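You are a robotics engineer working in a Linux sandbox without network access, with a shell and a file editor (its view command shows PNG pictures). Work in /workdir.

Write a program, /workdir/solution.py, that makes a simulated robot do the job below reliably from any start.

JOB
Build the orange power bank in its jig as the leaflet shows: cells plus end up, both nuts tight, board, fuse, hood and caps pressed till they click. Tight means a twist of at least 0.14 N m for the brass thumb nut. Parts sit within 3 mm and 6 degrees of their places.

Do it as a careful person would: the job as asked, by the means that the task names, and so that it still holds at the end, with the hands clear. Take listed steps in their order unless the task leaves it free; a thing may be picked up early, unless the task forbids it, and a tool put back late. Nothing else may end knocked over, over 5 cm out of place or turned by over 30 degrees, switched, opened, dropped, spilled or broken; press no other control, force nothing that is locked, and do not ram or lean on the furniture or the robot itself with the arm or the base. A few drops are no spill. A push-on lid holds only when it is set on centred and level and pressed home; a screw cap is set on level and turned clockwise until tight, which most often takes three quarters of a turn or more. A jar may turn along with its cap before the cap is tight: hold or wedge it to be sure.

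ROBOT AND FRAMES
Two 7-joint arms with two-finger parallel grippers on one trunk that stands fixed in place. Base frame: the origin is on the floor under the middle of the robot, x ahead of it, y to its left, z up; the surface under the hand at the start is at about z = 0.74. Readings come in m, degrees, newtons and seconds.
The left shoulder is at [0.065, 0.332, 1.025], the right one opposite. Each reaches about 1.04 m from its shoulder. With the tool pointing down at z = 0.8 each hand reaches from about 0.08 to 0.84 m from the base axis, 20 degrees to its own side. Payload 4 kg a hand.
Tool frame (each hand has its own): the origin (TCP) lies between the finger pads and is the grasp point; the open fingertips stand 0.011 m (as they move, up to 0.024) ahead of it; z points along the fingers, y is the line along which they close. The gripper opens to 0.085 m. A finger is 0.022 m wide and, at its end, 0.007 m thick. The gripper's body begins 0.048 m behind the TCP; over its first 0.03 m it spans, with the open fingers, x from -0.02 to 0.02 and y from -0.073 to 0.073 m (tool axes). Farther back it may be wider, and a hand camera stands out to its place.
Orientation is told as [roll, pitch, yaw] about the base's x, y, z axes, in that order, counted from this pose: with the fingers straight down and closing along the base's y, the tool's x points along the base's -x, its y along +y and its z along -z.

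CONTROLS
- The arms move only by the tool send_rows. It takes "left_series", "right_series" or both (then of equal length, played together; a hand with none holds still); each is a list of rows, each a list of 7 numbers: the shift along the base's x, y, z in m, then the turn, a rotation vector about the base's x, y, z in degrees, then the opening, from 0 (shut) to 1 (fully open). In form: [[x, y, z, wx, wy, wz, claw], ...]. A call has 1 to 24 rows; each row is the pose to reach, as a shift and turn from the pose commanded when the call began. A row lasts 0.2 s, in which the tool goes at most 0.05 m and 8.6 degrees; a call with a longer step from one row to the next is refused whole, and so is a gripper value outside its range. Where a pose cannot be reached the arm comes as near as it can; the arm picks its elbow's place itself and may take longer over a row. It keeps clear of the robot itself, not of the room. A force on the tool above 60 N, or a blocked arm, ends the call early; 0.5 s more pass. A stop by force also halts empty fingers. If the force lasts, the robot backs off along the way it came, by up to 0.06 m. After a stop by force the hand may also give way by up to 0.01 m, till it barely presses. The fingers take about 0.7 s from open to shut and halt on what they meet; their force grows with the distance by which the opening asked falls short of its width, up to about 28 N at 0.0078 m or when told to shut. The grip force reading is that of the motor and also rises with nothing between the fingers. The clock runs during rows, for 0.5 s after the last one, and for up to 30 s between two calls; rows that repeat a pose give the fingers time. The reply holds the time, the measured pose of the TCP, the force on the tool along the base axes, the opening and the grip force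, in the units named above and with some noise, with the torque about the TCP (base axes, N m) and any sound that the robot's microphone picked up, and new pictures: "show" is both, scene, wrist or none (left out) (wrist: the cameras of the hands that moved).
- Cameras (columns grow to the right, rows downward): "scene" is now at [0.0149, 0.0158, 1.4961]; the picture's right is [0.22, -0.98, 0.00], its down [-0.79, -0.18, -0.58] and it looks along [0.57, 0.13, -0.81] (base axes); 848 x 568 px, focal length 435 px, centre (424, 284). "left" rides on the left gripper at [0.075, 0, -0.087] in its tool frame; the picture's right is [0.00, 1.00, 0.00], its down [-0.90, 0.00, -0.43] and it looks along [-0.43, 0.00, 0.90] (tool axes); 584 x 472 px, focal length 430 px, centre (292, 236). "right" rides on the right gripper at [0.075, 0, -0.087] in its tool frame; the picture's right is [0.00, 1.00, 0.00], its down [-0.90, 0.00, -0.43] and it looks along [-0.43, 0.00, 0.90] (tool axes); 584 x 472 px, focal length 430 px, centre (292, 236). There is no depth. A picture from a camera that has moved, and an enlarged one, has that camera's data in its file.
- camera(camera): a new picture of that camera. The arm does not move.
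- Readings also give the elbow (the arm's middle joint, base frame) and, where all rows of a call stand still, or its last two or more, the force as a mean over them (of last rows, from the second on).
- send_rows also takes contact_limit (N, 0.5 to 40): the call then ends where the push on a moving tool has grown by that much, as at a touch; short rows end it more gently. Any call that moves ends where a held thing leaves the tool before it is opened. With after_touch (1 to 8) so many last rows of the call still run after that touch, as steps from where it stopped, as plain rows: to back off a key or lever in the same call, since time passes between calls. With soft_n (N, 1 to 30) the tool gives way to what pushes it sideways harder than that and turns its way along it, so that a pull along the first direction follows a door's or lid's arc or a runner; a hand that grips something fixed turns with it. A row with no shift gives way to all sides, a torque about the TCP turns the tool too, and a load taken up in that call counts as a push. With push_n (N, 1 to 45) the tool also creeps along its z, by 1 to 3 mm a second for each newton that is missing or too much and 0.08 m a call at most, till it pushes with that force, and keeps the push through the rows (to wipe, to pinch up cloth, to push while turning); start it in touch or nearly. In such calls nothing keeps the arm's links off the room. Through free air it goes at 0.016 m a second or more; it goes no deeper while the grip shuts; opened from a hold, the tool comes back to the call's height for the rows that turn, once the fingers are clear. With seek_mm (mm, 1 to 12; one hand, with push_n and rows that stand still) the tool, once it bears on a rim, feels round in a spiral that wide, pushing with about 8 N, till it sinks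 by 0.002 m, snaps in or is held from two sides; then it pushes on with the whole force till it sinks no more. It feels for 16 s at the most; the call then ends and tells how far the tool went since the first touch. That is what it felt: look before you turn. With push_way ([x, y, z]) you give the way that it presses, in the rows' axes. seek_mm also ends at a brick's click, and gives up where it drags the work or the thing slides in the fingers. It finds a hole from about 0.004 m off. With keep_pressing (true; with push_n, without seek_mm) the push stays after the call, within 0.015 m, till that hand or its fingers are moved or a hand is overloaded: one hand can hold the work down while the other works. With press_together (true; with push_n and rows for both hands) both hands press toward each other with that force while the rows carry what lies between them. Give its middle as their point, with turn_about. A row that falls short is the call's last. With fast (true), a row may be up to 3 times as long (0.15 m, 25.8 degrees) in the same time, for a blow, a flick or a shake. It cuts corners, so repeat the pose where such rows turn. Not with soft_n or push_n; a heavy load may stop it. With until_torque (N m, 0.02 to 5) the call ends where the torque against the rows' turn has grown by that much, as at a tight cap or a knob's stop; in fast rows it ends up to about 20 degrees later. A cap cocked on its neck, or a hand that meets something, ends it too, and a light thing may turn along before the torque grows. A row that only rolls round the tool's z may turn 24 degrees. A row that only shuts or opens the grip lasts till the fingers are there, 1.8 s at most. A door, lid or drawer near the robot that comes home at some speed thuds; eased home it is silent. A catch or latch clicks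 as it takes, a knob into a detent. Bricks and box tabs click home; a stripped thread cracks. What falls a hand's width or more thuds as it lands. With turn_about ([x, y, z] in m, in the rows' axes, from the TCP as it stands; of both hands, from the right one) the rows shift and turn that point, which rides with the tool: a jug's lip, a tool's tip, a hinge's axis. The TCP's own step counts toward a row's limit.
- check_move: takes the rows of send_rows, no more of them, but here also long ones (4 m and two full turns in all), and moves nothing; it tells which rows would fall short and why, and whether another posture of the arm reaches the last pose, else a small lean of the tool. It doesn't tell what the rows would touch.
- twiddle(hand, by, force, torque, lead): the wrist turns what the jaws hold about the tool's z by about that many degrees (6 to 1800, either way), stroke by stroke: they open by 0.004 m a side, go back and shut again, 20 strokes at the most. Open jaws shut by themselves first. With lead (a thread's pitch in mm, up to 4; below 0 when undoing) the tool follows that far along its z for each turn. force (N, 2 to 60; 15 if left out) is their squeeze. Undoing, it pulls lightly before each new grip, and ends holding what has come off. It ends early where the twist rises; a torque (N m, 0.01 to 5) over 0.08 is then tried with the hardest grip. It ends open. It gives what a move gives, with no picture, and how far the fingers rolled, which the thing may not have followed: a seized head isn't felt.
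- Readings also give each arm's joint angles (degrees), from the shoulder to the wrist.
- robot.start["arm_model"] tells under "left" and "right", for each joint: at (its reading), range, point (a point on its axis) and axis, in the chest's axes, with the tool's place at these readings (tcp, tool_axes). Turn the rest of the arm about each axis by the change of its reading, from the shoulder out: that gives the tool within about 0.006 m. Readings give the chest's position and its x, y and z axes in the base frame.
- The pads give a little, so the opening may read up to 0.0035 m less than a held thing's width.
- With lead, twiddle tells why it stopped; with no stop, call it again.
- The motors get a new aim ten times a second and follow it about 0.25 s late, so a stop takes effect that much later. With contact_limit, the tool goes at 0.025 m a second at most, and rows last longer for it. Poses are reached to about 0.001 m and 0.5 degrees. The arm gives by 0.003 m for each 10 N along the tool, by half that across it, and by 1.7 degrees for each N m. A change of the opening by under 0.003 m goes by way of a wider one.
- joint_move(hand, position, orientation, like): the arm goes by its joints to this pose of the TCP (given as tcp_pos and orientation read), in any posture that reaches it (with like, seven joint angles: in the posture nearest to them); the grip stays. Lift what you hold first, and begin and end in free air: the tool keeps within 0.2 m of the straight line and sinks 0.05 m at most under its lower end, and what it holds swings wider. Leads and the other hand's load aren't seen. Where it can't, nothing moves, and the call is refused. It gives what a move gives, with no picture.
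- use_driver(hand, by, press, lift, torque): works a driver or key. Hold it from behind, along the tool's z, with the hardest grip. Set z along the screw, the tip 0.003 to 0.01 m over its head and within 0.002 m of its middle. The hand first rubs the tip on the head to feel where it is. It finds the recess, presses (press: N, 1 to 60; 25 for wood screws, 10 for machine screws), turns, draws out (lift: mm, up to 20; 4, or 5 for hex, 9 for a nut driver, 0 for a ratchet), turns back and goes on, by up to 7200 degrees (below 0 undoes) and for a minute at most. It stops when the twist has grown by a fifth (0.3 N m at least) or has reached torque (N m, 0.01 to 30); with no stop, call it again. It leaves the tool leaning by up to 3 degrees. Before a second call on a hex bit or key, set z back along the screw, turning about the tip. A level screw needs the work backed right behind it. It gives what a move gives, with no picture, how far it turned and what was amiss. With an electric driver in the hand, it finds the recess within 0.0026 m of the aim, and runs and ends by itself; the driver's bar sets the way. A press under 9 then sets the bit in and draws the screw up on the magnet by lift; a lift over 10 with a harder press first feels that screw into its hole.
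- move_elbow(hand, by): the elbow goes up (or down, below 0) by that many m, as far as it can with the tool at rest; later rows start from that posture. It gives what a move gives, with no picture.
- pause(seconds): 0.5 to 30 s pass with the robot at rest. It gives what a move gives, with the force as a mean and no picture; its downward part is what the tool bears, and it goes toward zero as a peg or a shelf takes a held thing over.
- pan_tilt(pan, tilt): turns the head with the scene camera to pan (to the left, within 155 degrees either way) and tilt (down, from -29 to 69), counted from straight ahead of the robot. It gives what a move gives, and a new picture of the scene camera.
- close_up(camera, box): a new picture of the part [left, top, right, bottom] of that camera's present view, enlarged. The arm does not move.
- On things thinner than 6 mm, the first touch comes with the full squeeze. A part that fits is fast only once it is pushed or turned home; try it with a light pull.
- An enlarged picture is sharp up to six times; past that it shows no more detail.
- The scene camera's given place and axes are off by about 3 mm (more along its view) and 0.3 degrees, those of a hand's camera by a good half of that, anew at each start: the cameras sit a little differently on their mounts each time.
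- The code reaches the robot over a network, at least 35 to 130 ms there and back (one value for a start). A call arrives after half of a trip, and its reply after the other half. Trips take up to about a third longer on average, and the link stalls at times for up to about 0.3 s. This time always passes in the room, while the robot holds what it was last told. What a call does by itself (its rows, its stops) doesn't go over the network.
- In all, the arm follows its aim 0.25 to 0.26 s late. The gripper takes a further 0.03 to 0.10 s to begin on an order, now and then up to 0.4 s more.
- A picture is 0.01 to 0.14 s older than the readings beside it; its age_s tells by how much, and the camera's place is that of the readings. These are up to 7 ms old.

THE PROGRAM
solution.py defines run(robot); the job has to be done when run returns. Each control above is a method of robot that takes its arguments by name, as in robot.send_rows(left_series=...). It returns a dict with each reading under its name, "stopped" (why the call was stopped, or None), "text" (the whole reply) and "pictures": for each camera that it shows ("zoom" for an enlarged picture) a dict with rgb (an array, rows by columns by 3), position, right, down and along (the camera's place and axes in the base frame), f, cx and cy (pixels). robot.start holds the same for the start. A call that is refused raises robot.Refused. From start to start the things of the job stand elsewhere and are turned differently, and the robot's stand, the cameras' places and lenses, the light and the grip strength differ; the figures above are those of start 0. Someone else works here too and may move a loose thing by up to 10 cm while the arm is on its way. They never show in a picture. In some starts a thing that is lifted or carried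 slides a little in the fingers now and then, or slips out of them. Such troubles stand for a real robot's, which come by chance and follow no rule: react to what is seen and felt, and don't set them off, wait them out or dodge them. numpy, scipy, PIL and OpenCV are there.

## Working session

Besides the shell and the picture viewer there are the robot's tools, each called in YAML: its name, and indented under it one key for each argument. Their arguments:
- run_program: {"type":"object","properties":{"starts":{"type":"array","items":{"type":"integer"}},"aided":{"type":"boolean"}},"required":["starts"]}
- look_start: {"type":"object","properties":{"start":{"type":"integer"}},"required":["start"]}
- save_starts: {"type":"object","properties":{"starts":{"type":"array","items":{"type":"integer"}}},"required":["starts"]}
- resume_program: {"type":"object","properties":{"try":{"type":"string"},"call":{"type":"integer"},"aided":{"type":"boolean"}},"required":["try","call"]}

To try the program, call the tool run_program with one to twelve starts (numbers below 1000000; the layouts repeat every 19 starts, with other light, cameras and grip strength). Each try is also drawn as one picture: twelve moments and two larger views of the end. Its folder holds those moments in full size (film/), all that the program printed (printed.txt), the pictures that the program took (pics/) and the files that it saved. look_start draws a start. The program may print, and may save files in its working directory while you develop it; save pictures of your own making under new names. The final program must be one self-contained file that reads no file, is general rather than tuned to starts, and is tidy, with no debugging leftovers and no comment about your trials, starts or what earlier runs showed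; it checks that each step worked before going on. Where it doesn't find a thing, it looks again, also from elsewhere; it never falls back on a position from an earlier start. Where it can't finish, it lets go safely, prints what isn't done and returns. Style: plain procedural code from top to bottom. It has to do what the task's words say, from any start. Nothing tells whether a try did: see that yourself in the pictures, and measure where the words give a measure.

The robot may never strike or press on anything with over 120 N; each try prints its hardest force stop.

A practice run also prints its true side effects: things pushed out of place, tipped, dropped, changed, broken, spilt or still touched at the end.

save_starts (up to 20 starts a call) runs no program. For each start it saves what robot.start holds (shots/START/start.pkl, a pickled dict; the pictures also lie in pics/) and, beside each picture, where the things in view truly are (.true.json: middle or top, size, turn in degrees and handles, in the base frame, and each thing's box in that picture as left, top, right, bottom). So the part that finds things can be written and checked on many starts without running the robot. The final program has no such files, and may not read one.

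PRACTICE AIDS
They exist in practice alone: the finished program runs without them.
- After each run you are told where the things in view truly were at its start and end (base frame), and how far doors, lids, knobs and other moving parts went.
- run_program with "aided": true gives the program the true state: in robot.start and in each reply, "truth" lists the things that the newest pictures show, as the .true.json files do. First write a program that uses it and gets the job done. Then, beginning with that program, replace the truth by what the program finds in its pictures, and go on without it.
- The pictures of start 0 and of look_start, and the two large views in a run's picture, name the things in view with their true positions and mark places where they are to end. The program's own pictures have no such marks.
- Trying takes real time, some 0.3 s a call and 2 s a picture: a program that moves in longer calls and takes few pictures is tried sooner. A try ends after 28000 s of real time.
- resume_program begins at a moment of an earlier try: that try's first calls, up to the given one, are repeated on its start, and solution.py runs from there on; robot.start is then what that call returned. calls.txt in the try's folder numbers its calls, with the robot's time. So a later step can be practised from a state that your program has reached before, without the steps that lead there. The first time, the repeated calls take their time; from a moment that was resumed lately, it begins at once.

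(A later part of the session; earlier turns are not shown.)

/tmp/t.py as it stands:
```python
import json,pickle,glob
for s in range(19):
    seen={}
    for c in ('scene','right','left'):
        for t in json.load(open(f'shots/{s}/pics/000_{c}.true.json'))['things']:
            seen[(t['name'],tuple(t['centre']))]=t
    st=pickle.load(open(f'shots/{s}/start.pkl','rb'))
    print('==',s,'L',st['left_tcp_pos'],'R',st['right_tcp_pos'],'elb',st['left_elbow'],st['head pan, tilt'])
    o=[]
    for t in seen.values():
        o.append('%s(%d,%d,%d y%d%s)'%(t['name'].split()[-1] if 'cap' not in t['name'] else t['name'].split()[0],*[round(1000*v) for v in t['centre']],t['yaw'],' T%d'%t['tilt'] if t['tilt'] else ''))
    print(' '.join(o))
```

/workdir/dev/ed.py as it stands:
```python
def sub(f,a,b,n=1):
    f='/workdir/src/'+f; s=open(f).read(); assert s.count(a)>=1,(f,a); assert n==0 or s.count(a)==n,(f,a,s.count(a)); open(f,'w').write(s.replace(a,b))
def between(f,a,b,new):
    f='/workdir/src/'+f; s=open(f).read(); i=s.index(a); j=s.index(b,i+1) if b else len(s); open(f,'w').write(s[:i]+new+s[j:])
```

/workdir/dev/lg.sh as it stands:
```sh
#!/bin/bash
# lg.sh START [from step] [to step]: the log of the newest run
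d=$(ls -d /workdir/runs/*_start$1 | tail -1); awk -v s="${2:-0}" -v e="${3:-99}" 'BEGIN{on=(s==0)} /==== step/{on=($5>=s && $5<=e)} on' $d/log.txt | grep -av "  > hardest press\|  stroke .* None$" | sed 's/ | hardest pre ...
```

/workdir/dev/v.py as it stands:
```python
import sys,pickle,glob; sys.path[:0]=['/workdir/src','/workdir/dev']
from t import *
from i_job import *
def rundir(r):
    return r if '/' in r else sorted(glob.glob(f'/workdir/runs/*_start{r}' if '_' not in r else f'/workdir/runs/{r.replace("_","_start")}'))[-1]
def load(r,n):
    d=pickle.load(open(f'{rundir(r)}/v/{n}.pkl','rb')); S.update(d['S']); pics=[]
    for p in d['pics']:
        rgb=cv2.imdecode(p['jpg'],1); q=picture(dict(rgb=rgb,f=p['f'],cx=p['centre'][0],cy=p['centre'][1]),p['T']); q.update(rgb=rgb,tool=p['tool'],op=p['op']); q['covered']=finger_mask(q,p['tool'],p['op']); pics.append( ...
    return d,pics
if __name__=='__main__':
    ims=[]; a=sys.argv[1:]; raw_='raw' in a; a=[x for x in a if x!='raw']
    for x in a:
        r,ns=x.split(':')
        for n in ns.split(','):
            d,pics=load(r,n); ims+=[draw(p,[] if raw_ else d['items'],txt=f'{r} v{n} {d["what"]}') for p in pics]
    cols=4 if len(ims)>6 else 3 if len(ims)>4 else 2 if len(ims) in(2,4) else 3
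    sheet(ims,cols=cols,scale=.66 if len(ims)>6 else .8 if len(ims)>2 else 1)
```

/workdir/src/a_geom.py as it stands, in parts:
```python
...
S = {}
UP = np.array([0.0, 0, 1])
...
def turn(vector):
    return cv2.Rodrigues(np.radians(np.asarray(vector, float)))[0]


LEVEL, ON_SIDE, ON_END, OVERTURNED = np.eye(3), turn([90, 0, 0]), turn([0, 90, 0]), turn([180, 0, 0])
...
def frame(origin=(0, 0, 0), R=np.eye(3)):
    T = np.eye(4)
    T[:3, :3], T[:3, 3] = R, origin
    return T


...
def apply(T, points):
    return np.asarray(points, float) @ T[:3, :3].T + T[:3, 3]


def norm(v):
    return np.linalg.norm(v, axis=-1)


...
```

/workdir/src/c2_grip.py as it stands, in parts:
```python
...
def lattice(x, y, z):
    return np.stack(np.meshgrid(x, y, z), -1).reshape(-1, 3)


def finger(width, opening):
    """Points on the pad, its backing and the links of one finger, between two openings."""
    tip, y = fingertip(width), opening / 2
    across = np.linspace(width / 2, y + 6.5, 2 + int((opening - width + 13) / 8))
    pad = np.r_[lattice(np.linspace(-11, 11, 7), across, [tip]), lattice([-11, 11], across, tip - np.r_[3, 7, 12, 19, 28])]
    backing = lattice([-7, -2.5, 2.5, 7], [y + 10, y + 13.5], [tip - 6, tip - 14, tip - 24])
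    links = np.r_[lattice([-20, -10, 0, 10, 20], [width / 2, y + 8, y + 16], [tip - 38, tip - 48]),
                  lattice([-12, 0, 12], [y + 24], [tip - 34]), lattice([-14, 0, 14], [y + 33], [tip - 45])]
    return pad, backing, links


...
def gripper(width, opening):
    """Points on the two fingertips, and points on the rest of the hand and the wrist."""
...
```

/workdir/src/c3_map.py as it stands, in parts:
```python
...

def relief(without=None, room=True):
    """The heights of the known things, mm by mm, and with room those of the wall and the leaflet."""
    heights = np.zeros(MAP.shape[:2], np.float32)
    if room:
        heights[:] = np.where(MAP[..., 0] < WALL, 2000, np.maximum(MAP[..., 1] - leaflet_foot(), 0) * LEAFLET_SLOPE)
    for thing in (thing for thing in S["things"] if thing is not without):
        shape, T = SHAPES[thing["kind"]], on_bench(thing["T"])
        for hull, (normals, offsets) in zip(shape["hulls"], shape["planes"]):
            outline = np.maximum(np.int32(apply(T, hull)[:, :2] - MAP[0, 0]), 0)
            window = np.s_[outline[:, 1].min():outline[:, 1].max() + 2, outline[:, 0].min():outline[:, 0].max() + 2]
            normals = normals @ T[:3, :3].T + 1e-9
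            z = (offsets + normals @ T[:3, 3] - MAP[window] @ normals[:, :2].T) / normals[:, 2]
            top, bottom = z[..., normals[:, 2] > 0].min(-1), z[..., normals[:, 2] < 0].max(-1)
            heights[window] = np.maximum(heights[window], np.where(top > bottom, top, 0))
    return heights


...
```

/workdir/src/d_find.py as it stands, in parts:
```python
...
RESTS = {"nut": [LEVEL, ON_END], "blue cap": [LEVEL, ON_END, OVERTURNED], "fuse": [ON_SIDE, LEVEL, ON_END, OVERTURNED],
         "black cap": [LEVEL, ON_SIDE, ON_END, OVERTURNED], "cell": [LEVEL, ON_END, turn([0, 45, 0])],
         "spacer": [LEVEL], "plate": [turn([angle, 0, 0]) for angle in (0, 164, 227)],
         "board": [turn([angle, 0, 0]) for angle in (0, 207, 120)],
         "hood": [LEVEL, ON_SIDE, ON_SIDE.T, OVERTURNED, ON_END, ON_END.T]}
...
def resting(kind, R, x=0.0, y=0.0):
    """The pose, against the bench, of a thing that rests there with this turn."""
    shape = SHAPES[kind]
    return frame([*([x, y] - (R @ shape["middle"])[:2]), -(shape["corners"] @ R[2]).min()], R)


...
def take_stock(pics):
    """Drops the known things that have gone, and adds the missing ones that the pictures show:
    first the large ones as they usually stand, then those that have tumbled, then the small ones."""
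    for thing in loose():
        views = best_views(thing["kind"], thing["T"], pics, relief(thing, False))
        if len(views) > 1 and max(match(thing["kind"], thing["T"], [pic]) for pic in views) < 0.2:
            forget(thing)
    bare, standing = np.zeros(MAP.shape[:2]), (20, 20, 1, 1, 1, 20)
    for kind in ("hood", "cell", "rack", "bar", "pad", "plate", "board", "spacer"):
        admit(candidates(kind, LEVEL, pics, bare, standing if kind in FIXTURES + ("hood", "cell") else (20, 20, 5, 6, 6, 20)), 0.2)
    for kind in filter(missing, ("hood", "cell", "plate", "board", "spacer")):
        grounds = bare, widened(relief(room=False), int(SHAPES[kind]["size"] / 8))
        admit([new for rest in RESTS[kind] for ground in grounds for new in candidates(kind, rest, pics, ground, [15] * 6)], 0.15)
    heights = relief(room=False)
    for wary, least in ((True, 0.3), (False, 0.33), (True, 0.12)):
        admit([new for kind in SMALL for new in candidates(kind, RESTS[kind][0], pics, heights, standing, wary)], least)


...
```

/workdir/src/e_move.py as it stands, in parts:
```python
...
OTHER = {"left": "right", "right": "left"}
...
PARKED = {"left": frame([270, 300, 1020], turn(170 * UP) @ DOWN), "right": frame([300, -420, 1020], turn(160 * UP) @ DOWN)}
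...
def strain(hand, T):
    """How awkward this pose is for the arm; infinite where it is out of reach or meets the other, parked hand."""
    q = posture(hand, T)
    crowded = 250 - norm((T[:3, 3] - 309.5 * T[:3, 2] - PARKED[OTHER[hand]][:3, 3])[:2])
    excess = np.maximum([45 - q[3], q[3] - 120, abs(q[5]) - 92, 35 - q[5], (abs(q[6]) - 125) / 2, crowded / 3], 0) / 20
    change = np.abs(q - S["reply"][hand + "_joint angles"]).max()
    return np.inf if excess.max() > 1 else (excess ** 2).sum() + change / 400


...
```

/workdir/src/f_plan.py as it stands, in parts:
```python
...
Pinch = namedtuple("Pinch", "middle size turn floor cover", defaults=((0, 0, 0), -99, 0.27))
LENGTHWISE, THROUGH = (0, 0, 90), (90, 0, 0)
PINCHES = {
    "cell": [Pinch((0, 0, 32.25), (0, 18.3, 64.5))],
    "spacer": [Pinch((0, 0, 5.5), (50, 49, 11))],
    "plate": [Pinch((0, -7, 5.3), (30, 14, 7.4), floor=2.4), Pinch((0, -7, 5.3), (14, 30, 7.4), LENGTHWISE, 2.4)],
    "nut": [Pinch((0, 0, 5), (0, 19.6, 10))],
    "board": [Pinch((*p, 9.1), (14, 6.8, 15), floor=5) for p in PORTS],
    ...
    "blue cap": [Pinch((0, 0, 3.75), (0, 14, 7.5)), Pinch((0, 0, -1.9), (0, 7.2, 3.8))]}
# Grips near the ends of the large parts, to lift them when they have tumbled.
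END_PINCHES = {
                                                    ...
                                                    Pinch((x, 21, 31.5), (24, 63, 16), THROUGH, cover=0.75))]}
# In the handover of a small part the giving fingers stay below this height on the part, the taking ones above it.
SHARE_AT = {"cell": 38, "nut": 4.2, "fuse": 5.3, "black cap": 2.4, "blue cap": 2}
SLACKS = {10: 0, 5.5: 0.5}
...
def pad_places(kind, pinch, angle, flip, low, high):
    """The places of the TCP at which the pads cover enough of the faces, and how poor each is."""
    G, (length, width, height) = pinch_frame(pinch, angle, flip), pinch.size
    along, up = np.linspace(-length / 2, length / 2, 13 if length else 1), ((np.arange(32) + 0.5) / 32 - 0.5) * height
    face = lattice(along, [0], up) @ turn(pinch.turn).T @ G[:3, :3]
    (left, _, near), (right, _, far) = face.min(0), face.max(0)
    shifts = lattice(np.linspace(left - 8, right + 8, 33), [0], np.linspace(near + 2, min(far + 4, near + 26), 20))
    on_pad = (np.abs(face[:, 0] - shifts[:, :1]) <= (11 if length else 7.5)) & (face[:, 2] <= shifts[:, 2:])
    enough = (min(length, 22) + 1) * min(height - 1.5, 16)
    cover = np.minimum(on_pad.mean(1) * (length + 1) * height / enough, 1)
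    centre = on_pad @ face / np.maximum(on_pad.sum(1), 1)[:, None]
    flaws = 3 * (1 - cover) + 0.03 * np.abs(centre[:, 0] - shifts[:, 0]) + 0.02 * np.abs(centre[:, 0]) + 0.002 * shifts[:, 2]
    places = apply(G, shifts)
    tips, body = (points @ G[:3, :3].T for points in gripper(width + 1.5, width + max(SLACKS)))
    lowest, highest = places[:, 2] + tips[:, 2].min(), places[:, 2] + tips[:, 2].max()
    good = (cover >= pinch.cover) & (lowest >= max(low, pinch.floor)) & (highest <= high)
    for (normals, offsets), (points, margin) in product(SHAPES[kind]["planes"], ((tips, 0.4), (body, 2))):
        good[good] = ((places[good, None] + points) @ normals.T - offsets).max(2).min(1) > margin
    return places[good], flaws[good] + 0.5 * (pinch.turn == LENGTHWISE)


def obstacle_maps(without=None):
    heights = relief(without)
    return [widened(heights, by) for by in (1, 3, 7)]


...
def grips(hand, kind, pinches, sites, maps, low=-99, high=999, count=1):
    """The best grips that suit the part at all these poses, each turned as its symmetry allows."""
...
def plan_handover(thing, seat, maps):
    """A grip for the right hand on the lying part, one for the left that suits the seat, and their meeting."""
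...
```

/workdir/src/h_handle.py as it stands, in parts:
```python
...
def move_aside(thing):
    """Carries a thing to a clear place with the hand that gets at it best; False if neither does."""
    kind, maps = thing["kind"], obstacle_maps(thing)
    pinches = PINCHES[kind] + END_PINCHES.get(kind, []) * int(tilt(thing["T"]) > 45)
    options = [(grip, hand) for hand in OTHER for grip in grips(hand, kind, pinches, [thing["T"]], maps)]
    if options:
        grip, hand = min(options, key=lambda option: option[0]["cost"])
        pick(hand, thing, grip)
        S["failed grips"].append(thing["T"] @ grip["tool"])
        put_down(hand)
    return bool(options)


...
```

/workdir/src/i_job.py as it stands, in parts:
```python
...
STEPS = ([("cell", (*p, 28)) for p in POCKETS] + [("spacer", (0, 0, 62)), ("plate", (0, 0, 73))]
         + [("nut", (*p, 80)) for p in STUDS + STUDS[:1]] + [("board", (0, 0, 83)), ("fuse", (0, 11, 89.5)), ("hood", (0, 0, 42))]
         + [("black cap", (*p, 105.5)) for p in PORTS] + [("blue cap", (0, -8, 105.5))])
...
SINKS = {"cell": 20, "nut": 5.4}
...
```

```bash
cd /workdir; W=200 dev/lg.sh 24 4 4 | head -14; W=200 dev/lg.sh 19 4 4 | head -12; grep -a -A22 "SCRIPTED drop of the cell" runs/038_start27/log.txt | grep -av '====\|stock\|  > \|elbow' | cut -d' ' -f3- | cut -c1-200 | tail -12;  grep -a -A14 "SCRIPTED drop of the spacer" runs/038_start32/log.txt | grep -av '====\|  > \|elbow' | cut -d' ' -f3- | cut -c1-200; grep -a -A7 "SCRIPTED drop of the cell" runs/038_start30/log.txt | grep -av '====\|stock\|  > \|elbow' | cut -d' ' -f3- | cut -c1-200
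```

```text
1099 #557 ==== step 4 cell cpu 166
1111 #566   inspect v39 cell 0.47 [-113.2  146.3   35.5] yaw -0.2 tilt 4.0
1111 #566 plan cell direct 0.5 None
1111 #566 pick left cell cost 0.5 lean 10 open 28
1118 #571   hover v40 cell 0.69 [-115.3  146.    34.9] yaw 2.8 tilt 0.0
1124 #575   got [ 0.2 -0.2  1.2] 18.3
1129 #577   > the left upper arm leant on something, up to 246 N | stopped in row 9 (left hand): the arm was blocked (upper arm on something outside)
1129 #577   elbow room 37 [-27.8, 37.6, -45.3, 98.6, -12.3, 7.7, -6.8]
1129 #577 !! Trouble: the left arm was stopped: stopped in row 9 (left hand): the arm was blocked (upper arm on something outside).
1129 #577 ==== step 4 cell cpu 169
1133 #578   > the left upper arm leant on something, up to 270 N | stopped (left hand): the arm was blocked (upper arm on something outside)
1133 #578 !! Trouble: the left arm was stopped: stopped (left hand): the arm was blocked (upper arm on something outside).
1133 #578 ==== step 4 cell cpu 169
1136 #579   > the left upper arm leant on something, up to 288 N | stopped (left hand): the arm was blocked (upper arm on something outside)
798 #404 ==== step 4 cell cpu 101
817 #417   inspect v28 cell 0.76 [-283.9   90.7   31.6] yaw 15.2 tilt 0.2
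817 #417 plan cell direct 1.4 None
817 #417 pick left cell cost 1.4 lean 10 open 28
838 #423   hover v29 cell 0.87 [-283.9   90.7   32.3] yaw 17.3 tilt 0.0
845 #429   got [-0.4  1.8 -0.3] 17.9
850 #431   > the left forearm leant on something, up to 51 N | stopped in row 6 (left hand): the arm was blocked (forearm on something outside)
850 #431   elbow room 84 [-13.0, 48.2, -4.5, 57.3, -7.3, 83.7, 72.8]
850 #431 !! Trouble: the left arm was stopped: stopped in row 6 (left hand): the arm was blocked (forearm on something outside).
850 #431 ==== step 4 cell cpu 108
852 #432   > the left forearm leant on something, up to 10 N
867 #444   inspect v30 cell 0.77 [ -97.6 -146.1   31.7] yaw 11.7 tilt 0.1
  pole v41 cell True [-100.9 -239.1    9.2] yaw 142.1 tilt 90.0
plan cell direct 8.1 handover 9.2
pick right cell cost 5.7 lean 50 open 28
  swing refused right 1 [-17.8, -5.0, 2.8, 116.4, 0.3, 68.7, 0.5] [  96.1   53.5   -0.    67.1   50.6   77.6 -119.7] [ 299.8 -419.8 1019.6] [231.8 260.5 916.4]
  swing refused right 3 [84.6, 13.7, -1.6, 105.7, 37.3, 65.2, -82.5] [  96.1   53.5   -0.    67.1   50.6   77.6 -119.7] [ 254.    34.2 1019.9] [231.8 260.5 916.4]
  swing refused right 2 [92.7, 26.3, 0.2, 82.3, 42.4, 78.9, -94.8] [  96.1   53.5   -0.    67.1   50.6   77.6 -119.7] [ 242.3  147.6 1070.1] [231.8 260.5 916.4]
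  swing refused right 7 [93.7, 28.9, 0.7, 79.0, 43.0, 80.3, -96.4] [  96.1   53.5   -0.    67.1   50.6   77.6 -119.7] [ 240.1  163.8 1069.6] [231.8 260.5 916.4]
!! Trouble: the right arm finds no way.
  inspect v42 cell 0.51 [-114.8  145.7   35.3] yaw -2.5 tilt 0.7
plan cell direct 0.2 None
pick left cell cost 0.2 lean 0 open 28
  hover v43 cell 0.64 [-115.3  145.8   35.2] yaw -2.7 tilt 0.0
!! Trouble: SCRIPTED drop of the spacer.
stock v43 blue cap [-33 114   5] 0.56; nut [-74  91   6] 0.40; nut [-97 201   5] 0.35; black cap [  60 -116    5] 0.48; fuse [ 167 -234    8] 1.00; spacer [ 38 -75   6] 0.49 missing {}
  inspect v44 spacer 0.49 [ 37.5 -75.4   5.9] yaw 7.2 tilt 0.1
  allround v45 spacer 0.58 [ 37.5 -75.2   5.8] yaw 7.2 tilt 0.4
plan spacer direct inf None
  inspect v46 black cap 0.75 [  59.6 -115.     6.2] yaw 148.0 tilt 179.9
pick left black cap cost 2.6 lean 10 open 18
  hover v47 black cap 0.77 [  59.5 -115.     6. ] yaw 147.9 tilt 180.0
  got [-1.  -0.1  0.3] 12.2
  inspect v48 spacer 0.54 [ 37.4 -75.5   5.7] yaw 7.3 tilt 0.1
plan spacer direct inf None
  inspect v49 black cap 0.70 [164.3 -65.    6.2] yaw 148.2 tilt 179.4
pick right black cap cost 0.2 lean 0 open 22
  hover v50 black cap 0.75 [164.3 -65.2   5.9] yaw 148.0 tilt 180.0
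!! Trouble: SCRIPTED drop of the cell.
  inspect v56 cell 0.65 [-14.3  55.2   8.5] yaw -88.6 tilt 90.0
  pole v57 cell False [-14.3  55.2   9.2] yaw -89.3 tilt 90.0
plan cell direct inf None
  inspect v58 nut 0.58 [52.6 63.2  5.2] yaw 91.3 tilt 1.0
pick left nut cost 0.3 lean 0 open 30
```

```bash
cd /workdir/dev; grep -a 'inspect' ../runs/038_start26/log.txt | tail -1 | cut -c1-120; grep -a -B6 'could not take' ../runs/038_start30/log.txt | cut -c1-200;  python v.py 21:19 30:35 26:57 27:59
```

```text
1530 #830   inspect v57 black cap 0.71 [ 219.7 -179.9    9.7] yaw 102.5 tilt 90.3
994 #497   inspect v33 black cap 0.80 [ 117.7 -124.     6.4] yaw -28.1 tilt 89.2
994 #497 plan black cap direct inf handover 4.9
994 #497 pick right black cap cost 1.1 lean 0 open 22
1012 #503   hover v34 black cap 0.76 [ 117.7 -124.     6.2] yaw -28.2 tilt 90.0
1018 #507   got [ 0.2 -1.   0.1] 11.9
1032 #516   held v35 black cap 0.65 [-0.3  0.1 -0.4][-0.2 -0.9 -0.3] [ 134.5 -100.8  241.8] yaw -64.6 tilt 24.3
1043 #524 !! Trouble: the left hand could not take the black cap.
```

View /tmp/a.png

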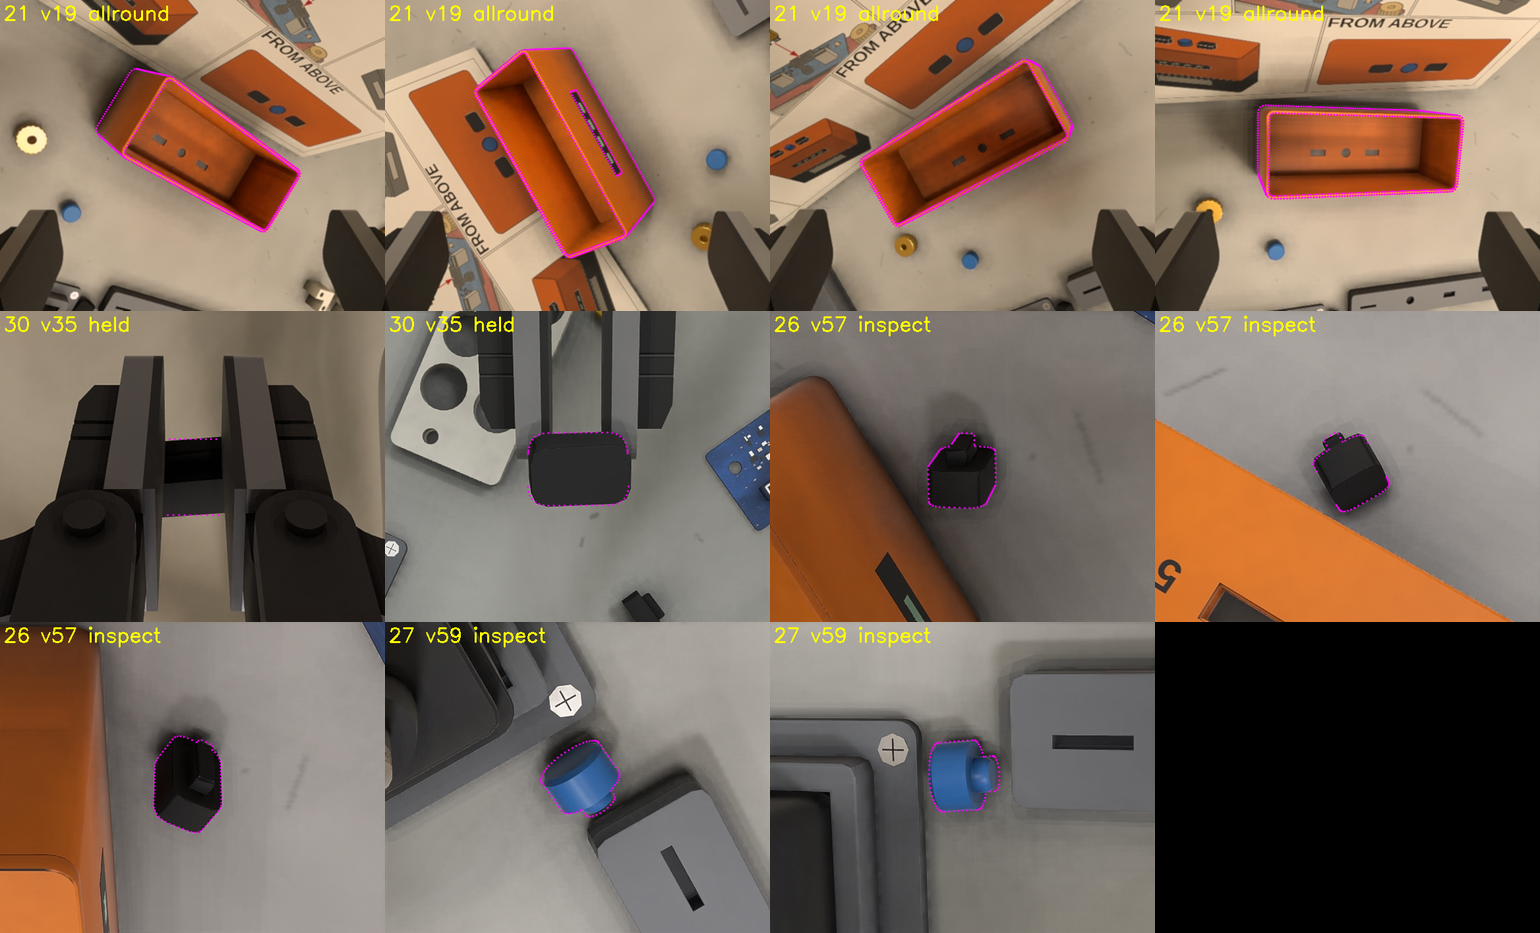

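```bash
cd /workdir/dev; python - <<'E'
from ed import *
sub('c2_grip.py','''    pad = np.r_[lattice(np.linspace(-11, 11, 7), across, [tip]), lattice([-11, 11], across, tip - np.r_[3, 7, 12, 19, 28])]
''','''    along, back = np.linspace(-11, 11, 7), tip - np.r_[3, 7, 12, 19, 28]
    pad = np.r_[lattice(along, across, [tip]), lattice([-11, 11], across, back), lattice(along[1:-1], across[:1], back)]
''')
sub('c3_map.py','''def relief(without=None, room=True):''','''def relief(*without, room=True):''')
sub('c3_map.py','''if thing is not without):''','''if all(thing is not other for other in without)):''')
sub('d_find.py','relief(thing, False)','relief(thing, room=False)')
sub('f_plan.py','''def obstacle_maps(without=None):
    heights = relief(without)''','''def obstacle_maps(*without):
    heights = relief(*without)''')
sub('f_plan.py','''    tips, body = (points @ G[:3, :3].T for points in gripper(width + 1.5, width + max(SLACKS)))
''','''    tips, body = (points @ G[:3, :3].T for points in gripper(width + 1.5, width + max(SLACKS)))
    wide_tips = tips @ G[:3, :3] * (1.1, 1, 1) @ G[:3, :3].T
''')
sub('f_plan.py','((tips, 0.4), (body, 2))','((wide_tips, 0.4), (body, 2))')
between('f_plan.py','# Grips near the ends','# In the handover','''# Further grips that only serve to lift a part that has tumbled.
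TUMBLED_PINCHES = {
    "cell": [Pinch((0, 0, 32.25), (13, 64.5, 13), THROUGH, cover=0.5)],
    "nut": [Pinch((0, 0, 5), (14, 10, 14), THROUGH)],
    "fuse": [Pinch((0, 0, 3.5), (14, 16, 3), THROUGH, cover=0.75)],
    "black cap": [Pinch((0, 0, 1.7), (11.6, 11.4, 5), THROUGH, cover=0.6)],
    "blue cap": [Pinch((0, 0, 1.85), (6, 11.3, 6), THROUGH, cover=0.6)],
    "plate": [pinch for x in (-50, 50) for pinch in (Pinch((x, -1.7, 6.9), (24, 44.7, 9), (16, 0, 0), cover=0.75),
                                                     Pinch((x, 0, 3.5), (24, 46, 9), cover=0.75),
                                                     Pinch((x, -18, 0.8), (24, 1.6, 10), THROUGH, cover=0.75))],
    "board": [pinch for x in (-30, 30) for pinch in (Pinch((x, 4.1, 8.9), (20, 36.4, 9), (-27, 0, 0), cover=0.75),
                                                     Pinch((x, 0, 3.5), (20, 40, 9), cover=0.75),
                                                     Pinch((x, 16, 0.8), (20, 1.6, 8), THROUGH, cover=0.75))],
    "hood": [pinch for x in (-56, 56) for pinch in (Pinch((x, 0, 31.5), (24, 58, 63), cover=0.75),
                                                    Pinch((x, -21, 31.5), (24, 63, 16), THROUGH, cover=0.75),
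                                                    Pinch((x, 21, 31.5), (24, 63, 16), THROUGH, cover=0.75))]}
''')
sub('f_plan.py','END_PINCHES','TUMBLED_PINCHES',0)
sub('h_handle.py','END_PINCHES','TUMBLED_PINCHES',0)
sub('e_move.py','''    crowded = 250 - norm((T[:3, 3] - 309.5 * T[:3, 2] - PARKED[OTHER[hand]][:3, 3])[:2])
''','''    crowded = (np.r_[250, 180] - norm((apply(T, [-309.5 * UP, 0 * UP]) - PARKED[OTHER[hand]][:3, 3])[:, :2])).max()
''')
E
cat > q2.py <<'E'
from v import *
d,_=load('034_50',2); S['things']=[t for t in S['things'] if t['fixed']]; S['failed grips']=[]
S['reply']['right_joint angles']=[-20,0,0,115,0,65,0]
print(S['bench'][:3,3])
def built(kind):
    out=[]
    for k,p in STEPS:
        if k==kind: break
        out.append(dict(kind=k,T=S['bench']@frame(np.array(p)-[0,0,SINKS.get(k,0)]),fixed=True))
    return out
base=S['things']
if __name__=='__main__':
  for kind in sys.argv[1:]:
    seat=S['bench']@frame(dict(STEPS)[kind])
    for ri,rest in enumerate(RESTS[kind]):
        if rest is LEVEL or np.allclose(rest,LEVEL): continue
        out=[]; t0=time.time()
        for yaw in range(0,360,45):
            t=dict(kind=kind,T=S['bench']@resting(kind,turn(yaw*UP)@rest,130,-130),fixed=False); S['things']=base+built(kind)+[t]
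            maps=obstacle_maps(t); p=plan_handover(t,seat,maps)
            if p: out.append(f"{p['cost']:.1f}(w{p['give']['width']:.0f},{p['take']['width']:.0f})")
            else: out.append('--')
        print(kind,ri,' '.join(out),f'{time.time()-t0:.0f}s',flush=True)
E
export OMP_NUM_THREADS=1; (python q2.py "black cap" fuse nut cell > /tmp/o1 2>&1 & python q2.py "blue cap" board plate hood > /tmp/o2 2>&1; wait); cat /tmp/o1 /tmp/o2
```

```text
[539.69 155.01 739.76]
black cap 1 -- -- -- -- -- -- -- -- 1s
black cap 2 -- -- -- -- -- -- -- -- 1s
black cap 3 6.5(w12,12) 6.5(w12,12) 6.5(w12,12) 6.7(w12,12) 6.5(w12,12) 6.5(w12,12) 6.5(w12,12) 6.7(w12,12) 14s
fuse 0 7.1(w19,19) 7.1(w19,19) 7.1(w19,19) 7.2(w19,19) 7.3(w19,19) 7.7(w19,19) 7.3(w19,19) 7.2(w19,19) 12s
fuse 2 5.5(w6,6) 5.7(w6,6) 5.7(w6,6) 6.1(w6,6) 5.7(w6,6) 5.7(w6,6) 5.5(w6,6) 5.5(w6,6) 14s
fuse 3 7.8(w6,6) 7.9(w6,6) 7.8(w6,6) 7.8(w6,6) 7.8(w6,6) 7.9(w6,6) 7.8(w6,6) 7.8(w6,6) 22s
nut 1 -- -- -- -- -- -- -- -- 2s
cell 1 2.3(w18,18) 2.4(w18,18) 2.4(w18,18) 2.4(w18,18) 2.4(w18,18) 2.4(w18,18) 2.3(w18,18) 2.3(w18,18) 36s
cell 2 -- -- -- 5.6(w18,18) -- -- 4.3(w18,18) -- 23s
[539.69 155.01 739.76]
blue cap 1 -- -- -- -- -- -- -- -- 4s
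blue cap 2 5.8(w7,14) 5.8(w7,14) 5.8(w7,14) 5.8(w7,14) 5.8(w7,14) 5.8(w7,14) 5.8(w7,14) 5.8(w7,14) 30s
board 1 5.2(w36,7) 5.1(w36,7) 5.0(w36,7) 5.0(w36,7) 5.0(w36,7) 5.1(w36,7) 5.2(w36,7) 5.2(w36,7) 29s
board 2 4.8(w2,7) 5.6(w2,7) 4.8(w2,7) 4.7(w2,7) 4.7(w2,7) 6.6(w2,7) 6.5(w2,7) 5.1(w2,7) 23s
plate 1 4.9(w45,14) 5.0(w45,14) 5.0(w45,14) 5.0(w45,14) 4.9(w45,14) 5.0(w45,14) 4.9(w45,14) 4.9(w45,14) 23s
plate 2 5.7(w2,14) -- -- 6.0(w2,14) 5.4(w2,14) 6.4(w2,14) 5.4(w2,14) 5.3(w2,14) 15s
hood 1 2.3(w63,58) 2.4(w63,58) 2.5(w63,58) 2.5(w63,58) 2.5(w63,58) 2.5(w63,58) 2.4(w63,58) 2.3(w63,58) 17s
hood 2 2.5(w63,58) 2.4(w63,58) 2.3(w63,58) 2.3(w63,58) 2.4(w63,58) 2.4(w63,58) 2.5(w63,58) 2.7(w63,58) 19s
hood 3 4.7(w58,58) 4.8(w58,58) 4.7(w58,58) 4.7(w58,58) 4.7(w58,58) 4.8(w58,58) 4.8(w58,58) 4.7(w58,58) 16s
hood 4 2.7(w58,58) 2.9(w58,58) 2.7(w58,58) 2.7(w58,58) 2.6(w63,58) 2.6(w63,58) 2.6(w63,58) 2.7(w58,58) 23s
hood 5 1.9(w63,58) 2.0(w63,58) 1.9(w63,58) 2.1(w63,58) 2.1(w58,58) 2.3(w58,58) 2.1(w58,58) 2.1(w63,58) 20s
```

```bash
cd /workdir/dev; cat > q3.py <<'E'
from q2 import *
for kind,ri in (("black cap",1),("black cap",2),("nut",1),("blue cap",1),("fuse",0)):
    seat=S['bench']@frame(dict(STEPS)[kind]); rest=RESTS[kind][ri]
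    t=dict(kind=kind,T=S['bench']@resting(kind,turn(45*UP)@rest,130,-130),fixed=False); S['things']=base+built(kind)+[t]
    maps=obstacle_maps(t)
    for sh in (SHARE_AT[kind],SHARE_AT[kind]+.6,SHARE_AT[kind]+1.2):
        gives = grips("right", kind, PINCHES[kind], [t["T"]], maps, high=sh, count=6)
        takes = grips("left", kind, PINCHES[kind], [seat], maps, low=sh + 1.2, count=3)
        print(kind,ri,sh,[(round(float(g['cost']),1),g['width']) for g in gives[:3]],[(round(float(g['cost']),1),g['width']) for g in takes])
E
python q3.py
```

```text
[539.69 155.01 739.76]
black cap 1 2.4 [] [(1.5, 12), (2.3, 19), (2.3, 12)]
black cap 1 3.0 [] [(1.7, 12), (2.5, 19), (2.6, 12)]
black cap 1 3.5999999999999996 [(2.5, 19)] [(1.9, 12), (2.8, 19), (3.5, 19)]
black cap 2 2.4 [] [(1.5, 12), (2.3, 19), (2.3, 12)]
black cap 2 3.0 [] [(1.7, 12), (2.5, 19), (2.6, 12)]
black cap 2 3.5999999999999996 [(2.1, 12), (2.1, 12), (2.8, 12)] [(1.9, 12), (2.8, 19), (3.5, 19)]
nut 1 4.2 [] [(1.4, 19.6), (2.1, 19.6), (2.1, 19.6)]
nut 1 4.8 [] [(1.6, 19.6), (2.2, 19.6), (2.2, 19.6)]
nut 1 5.4 [] [(1.8, 19.6), (2.5, 19.6), (2.5, 19.6)]
blue cap 1 2 [] [(1.2, 14), (2.1, 14), (2.2, 14)]
blue cap 1 2.6 [] [(1.5, 14), (2.3, 14), (2.4, 14)]
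blue cap 1 3.2 [] [(1.7, 14), (2.4, 14), (2.5, 14)]
fuse 0 5.3 [(2.9, 19)] [(1.7, 5.5), (2.5, 5.5), (2.5, 19)]
fuse 0 5.8999999999999995 [(2.7, 19)] [(1.9, 5.5), (2.7, 19), (3.3, 19)]
fuse 0 6.5 [(2.7, 19)] [(2.1, 5.5), (3.0, 19), (3.5, 19)]
```

```bash
cd /workdir/dev; python - <<'E'
from ed import *
between('f_plan.py','''    along, up = np.linspace(-length''','''    cover = np.minimum''','''    along, up = np.linspace(-length / 2, length / 2, 13 if length else 1), ((np.arange(32) + 0.5) / 32 - 0.5) * height
    to_tool = turn(pinch.turn).T @ G[:3, :3]
    face, margin = lattice(along, [0], up) @ to_tool, np.abs(to_tool[0]) * (0 if length else 3.5)
    (left, _, near), (right, _, far) = face.min(0), face.max(0)
    shifts = lattice(np.linspace(left - 9, right + 9, 45), [0], np.linspace(near + 2, min(far + 4, near + 26), 20))
    on_pad = (np.abs(face[:, 0] - shifts[:, :1]) <= 11 - margin[0]) & (face[:, 2] <= shifts[:, 2:] - margin[2])
    enough = (min(length, 22) + 1) * np.clip(height - 1.5, 5.5, 16)
''')
sub('f_plan.py','''    for (normals, offsets), (points, margin) in product''','''    for (normals, offsets), (points, least) in product''')
sub('f_plan.py','.max(2).min(1) > margin','.max(2).min(1) > least')
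sub('f_plan.py','(14, 16, 3), THROUGH, cover=0.75','(14, 16, 3), THROUGH, cover=0.5')
sub('f_plan.py','"black cap": 2.4, "blue cap": 2}','"black cap": 3.2, "blue cap": 3.2}')
sub('f_plan.py','''    """The places of the TCP at which the pads cover enough of the faces, and how poor each is."""''','''    """The places of the TCP at which the pads cover enough of the faces, and how poor each is.
    A round face, which has no length, must lie well inside the pad's edges."""''')
E
export OMP_NUM_THREADS=1; (python q2.py "black cap" fuse  > /tmp/o1 2>&1 & python q2.py "blue cap" nut cell > /tmp/o2 2>&1; wait); cat /tmp/o1 /tmp/o2
```

```text
[539.69 155.01 739.76]
black cap 1 -- -- -- -- -- -- -- -- 4s
black cap 2 5.7(w12,12) 5.9(w12,12) 5.9(w12,12) 6.4(w12,12) 6.0(w12,12) 5.9(w12,12) 5.7(w12,12) 5.7(w12,12) 15s
black cap 3 8.0(w12,12) 8.0(w12,12) 8.0(w12,12) 8.0(w12,12) 8.0(w12,12) 8.0(w12,12) 8.0(w12,12) 8.0(w12,12) 21s
fuse 0 7.1(w19,19) 7.1(w19,19) 7.1(w19,19) 7.3(w19,19) 7.4(w19,19) 7.8(w19,19) 7.4(w19,19) 7.3(w19,19) 15s
fuse 2 5.6(w6,6) 5.8(w6,6) 5.8(w6,6) 6.2(w6,6) 5.8(w6,6) 5.8(w6,6) 5.6(w6,6) 5.6(w6,6) 15s
fuse 3 7.8(w6,6) 7.9(w6,6) 7.8(w6,6) 7.8(w6,6) 7.8(w6,6) 7.9(w6,6) 7.8(w6,6) 7.8(w6,6) 15s
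[539.69 155.01 739.76]
blue cap 1 5.6(w14,14) 5.8(w14,14) 5.8(w14,14) 6.2(w14,14) 5.8(w14,14) 5.8(w14,14) 5.6(w14,14) 5.6(w14,14) 26s
blue cap 2 7.5(w7,14) 7.5(w7,14) 7.5(w7,14) 7.5(w7,14) 7.5(w7,14) 7.5(w7,14) 7.5(w7,14) 7.5(w7,14) 36s
nut 1 5.9(w20,20) 6.0(w20,20) 6.1(w20,20) 6.4(w20,20) 6.1(w20,20) 6.0(w20,20) 5.8(w20,20) 5.8(w20,20) 21s
cell 1 2.2(w18,18) 2.3(w18,18) 2.4(w18,18) 2.7(w18,18) 2.4(w18,18) 2.3(w18,18) 2.2(w18,18) 2.2(w18,18) 31s
cell 2 -- -- -- -- -- -- -- -- 23s
```

```bash
cd /workdir; ls; wc -l src/*; cat build.py
```

```text
build.py
dev
pics
runs
shots
solution.py
src
start0
      0 src/__pycache__
     89 src/a_geom.py
     75 src/b_shapes.py
     51 src/c2_grip.py
     59 src/c3_map.py
    108 src/c_fit.py
    277 src/d_find.py
    231 src/e_move.py
    187 src/f_plan.py
    156 src/g_survey.py
    185 src/h_handle.py
    201 src/i_job.py
    147 src/z_dev.py
   1766 total
import sys,glob,re
final='final' in sys.argv
out=[]
for f in sorted(glob.glob('/workdir/src/[a-y]*.py')):
    ls=open(f).read().rstrip('\n').split('\n')
    ls=[l for l in ls if not re.match(r'from [a-z]\d?_\w+ import \*',l)]
    if final: ls=[l[4:] if l.startswith('#fin') else l for l in ls if not l.endswith('#dev')]
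    out.append('\n'.join(ls))
s='\n\n\n'.join(out)+'\n'
if not final:
    s+=open('/workdir/src/z_dev.py').read()
    for a in sys.argv[1:]:
        if '=' in a: s+=a+'\n'
open('/workdir/solution.py','w').write(s); compile(s,'s','exec'); print(len(s.split('\n')),'lines')wc: src/__pycache__: Is a directory
```

```bash
cd /workdir; cat src/a_geom.py src/b_shapes.py
```

```text
"""Build the orange power bank in its jig.

Lengths are in mm and angles in degrees. A pose is a 4 x 4 matrix. The jig and the parts have
their x axis along the long side, y toward the back and z up. The left hand does all the fitting;
the right hand fetches what lies too far off and turns upright what lies on its side.
"""
from collections import namedtuple
from contextlib import suppress
from functools import lru_cache
from itertools import islice, product

import cv2
import numpy as np
from scipy.optimize import least_squares
from scipy.spatial.distance import cdist
from scipy.spatial.transform import Rotation

S = {}
UP = np.array([0.0, 0, 1])
DOWN = np.diag([-1.0, 1, -1])


# ---------------------------------------------------------------- geometry

def turn(vector):
    return cv2.Rodrigues(np.radians(np.asarray(vector, float)))[0]


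LEVEL, ON_SIDE, ON_END, OVERTURNED = np.eye(3), turn([90, 0, 0]), turn([0, 90, 0]), turn([180, 0, 0])


def turn_between(A, B):
    return np.degrees(Rotation.from_matrix(B[:3, :3] @ A[:3, :3].T).as_rotvec())


def frame(origin=(0, 0, 0), R=np.eye(3)):
    T = np.eye(4)
    T[:3, :3], T[:3, 3] = R, origin
    return T


def spun(angle):
    return frame(R=turn(angle * UP))


def shifted(T, by):
    return frame(T[:3, 3] + by, T[:3, :3])


def inv(T):
    return frame(-T[:3, :3].T @ T[:3, 3], T[:3, :3].T)


def apply(T, points):
    return np.asarray(points, float) @ T[:3, :3].T + T[:3, 3]


def norm(v):
    return np.linalg.norm(v, axis=-1)


def unit(v):
    return v / (norm(v)[..., None] + 1e-12)


def angle_between(a, b):
    return np.degrees(np.arccos(np.clip(unit(a) @ unit(b), -1, 1)))


def heading(v):
    return np.degrees(np.arctan2(v[1], v[0]))


def tilt(T):
    return angle_between(T[:3, 2], UP)


def disc(diameter, x=0, y=0, corners=24):
    a = np.arange(corners) * 2 * np.pi / corners
    return np.c_[x + diameter / 2 * np.cos(a), y + diameter / 2 * np.sin(a)]


def rect(length, width, x=0, y=0, r=0):
    arc = np.radians([0, 30, 60, 90] if r else [45])
    return np.array([(x + sx * (length / 2 - r) + r * np.cos(a + i * np.pi / 2),
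                      y + sy * (width / 2 - r) + r * np.sin(a + i * np.pi / 2))
                     for i, (sx, sy) in enumerate([(1, 1), (-1, 1), (-1, -1), (1, -1)]) for a in arc])


from a_geom import *  #dev
# ---------------------------------------------------------------- shapes

def make_shape(solids, marks=(), step=2.0):
    """A solid is (outline, bottom, top, shade that is stronger inside it than around it).
    A mark is (outline, height, shade that is stronger around it than inside), and for a face other
    than the top one also the turn that takes it there."""
    edges, hulls, planes = [], [], []

    def add_edge(a, b, face, other_face, outward, key, is_mark):
        n = max(1, round(norm(b - a) / step))
        for s in (np.arange(n) + 0.5) / n:
            edges.append((a + s * (b - a), unit(b - a), face, other_face, outward, key, is_mark, norm(b - a) / n))

    for outline, bottom, top, key in solids:
        low, high = (np.c_[outline, np.full(len(outline), z)] for z in (bottom, top))
        side = unit(np.cross(np.roll(low, -1, 0) - low, UP))
        hulls.append(np.r_[low, high])
        planes.append((np.r_[side, [UP, -UP]], np.r_[(side * low).sum(1), top, -bottom]))
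        for i in range(len(low) if key else 0):
            add_edge(high[i - 1], high[i], side[i - 1], UP, side[i - 1] + UP, key, False)
            add_edge(low[i - 1], low[i], side[i - 1], -UP, side[i - 1] - UP, key, False)
            add_edge(low[i], high[i], side[i - 1], side[i], side[i - 1] + side[i], key, False)
    for outline, z, key, *face in marks:
        R = face[0] if face else LEVEL
        ring = np.c_[outline, np.full(len(outline), z)] @ R.T
        for a, b in zip(ring, np.roll(ring, -1, 0)):
            add_edge(a, b, R[:, 2], -R[:, 2], np.cross(R[:, 2], b - a), key, True)
    names = "point", "tangent", "face", "other_face", "outward", "key", "is_mark", "length"
    shape = {name: np.array(column) for name, column in zip(names, zip(*edges))}
    corners = np.vstack(hulls)
    shape.update(solids=solids, marks=marks, hulls=hulls, planes=planes, corners=corners,
                 middle=(corners.min(0) + corners.max(0)) / 2, size=norm(np.ptp(corners, axis=0)))
    return shape


POCKETS = [(x, y) for y in (12, -12) for x in (-36, -12, 12, 36)]
STUDS = [(-57, 9), (57, 9)]
PEGS = [(-34, 8), (34, 8)]
PORTS = [(-24, -8), (24, -8)]

SHAPES = {
    "jig": make_shape(
        [(rect(144, 58, r=5), 0, 42, "dark"), (rect(139, 53, r=3), 42, 48, "dark"),
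         (rect(180, 88, r=4), 0, 4, "dark"), (rect(157, 70.5), 4, 13, None)]
        + [(disc(12.5, *p, 8), 48, 62, None) for p in STUDS] + [(disc(5, *p, 8), 62, 82.5, None) for p in STUDS],
        [(disc(19.5, *p), 48, "light") for p in POCKETS]),
    "rack": make_shape([(rect(150, 74, r=4), 0, 20, "dark")], step=3),
    "bar": make_shape([(rect(160, 26, r=3), 0, 11, "dark")], step=3),
    "pad": make_shape([(rect(118, 55, r=4), 0, 8, "red")], step=3),
    "cell": make_shape([(disc(18.3), 0, 64.5, "teal")], [(disc(14), 64.5, "teal")]),
    "spacer": make_shape(
        [(rect(132, 49, r=4), 0, 11, "light")],
        [(disc(19.5, *p), 11, "light") for p in POCKETS] + [(disc(6.4, *p), 11, "light") for p in STUDS]),
    "plate": make_shape(
        [(rect(132, 46, r=3), 0, 1.6, "red"), (rect(30, 14, 0, -7), 1.6, 9, "not red")]
        + [(disc(8, *p, 6), 1.6, 10, None) for p in PEGS] + [(disc(4, *p, 6), 10, 15.5, None) for p in PEGS],
        [(disc(6.4, *p), 1.6, "red") for p in STUDS] + [(disc(6.4, x, -y), 0, "red", OVERTURNED) for x, y in STUDS]),
    "nut": make_shape([(disc(19.6), 0, 10, "yellow")], [(disc(6.6), 10, "any")], 1.5),
    "board": make_shape(
        [(rect(84, 40, r=2), 0, 1.6, "blue"), (rect(23, 9, 0, 11), 1.6, 6.5, "not blue"),
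         (rect(8, 8, 0, -8), 1.6, 6, "not blue"), (disc(4, 0, -8, 6), 6, 15, None)]
        + [(rect(14, 6.8, *p), 1.6, 16.6, "not blue") for p in PORTS],
        [(disc(5.2, *p), 1.6, "blue") for p in PEGS] + [(disc(5.2, x, -y), 0, "blue", OVERTURNED) for x, y in PEGS], 1.5),
    "fuse": make_shape(
        [(rect(19, 5.5), 0, 11.5, "yellow")] + [(rect(4.4, 0.8, x), -4.5, 0, "any") for x in (-4.6, 4.6)], step=1),
    "hood": make_shape(
        [(rect(144, 58, r=5), 0, 63, "orange")],
        [(rect(12.6, 5.6, *p), 63, "light") for p in PORTS] + [(disc(8.5, 0, -8), 63, "light")]
        + [(rect(70, 10, 0, 30), 29, "orange", ON_SIDE), (rect(140, 54, r=3), 0, "light", OVERTURNED)]),
    "black cap": make_shape([(rect(19, 12, r=3.3), 0, 7.4, "dark"), (rect(11.6, 3.2), -4, 0, "dark")], step=1),
    "blue cap": make_shape([(disc(14), 0, 7.5, "blue"), (disc(7.2, corners=12), -3.8, 0, "blue")], step=1),
}
```

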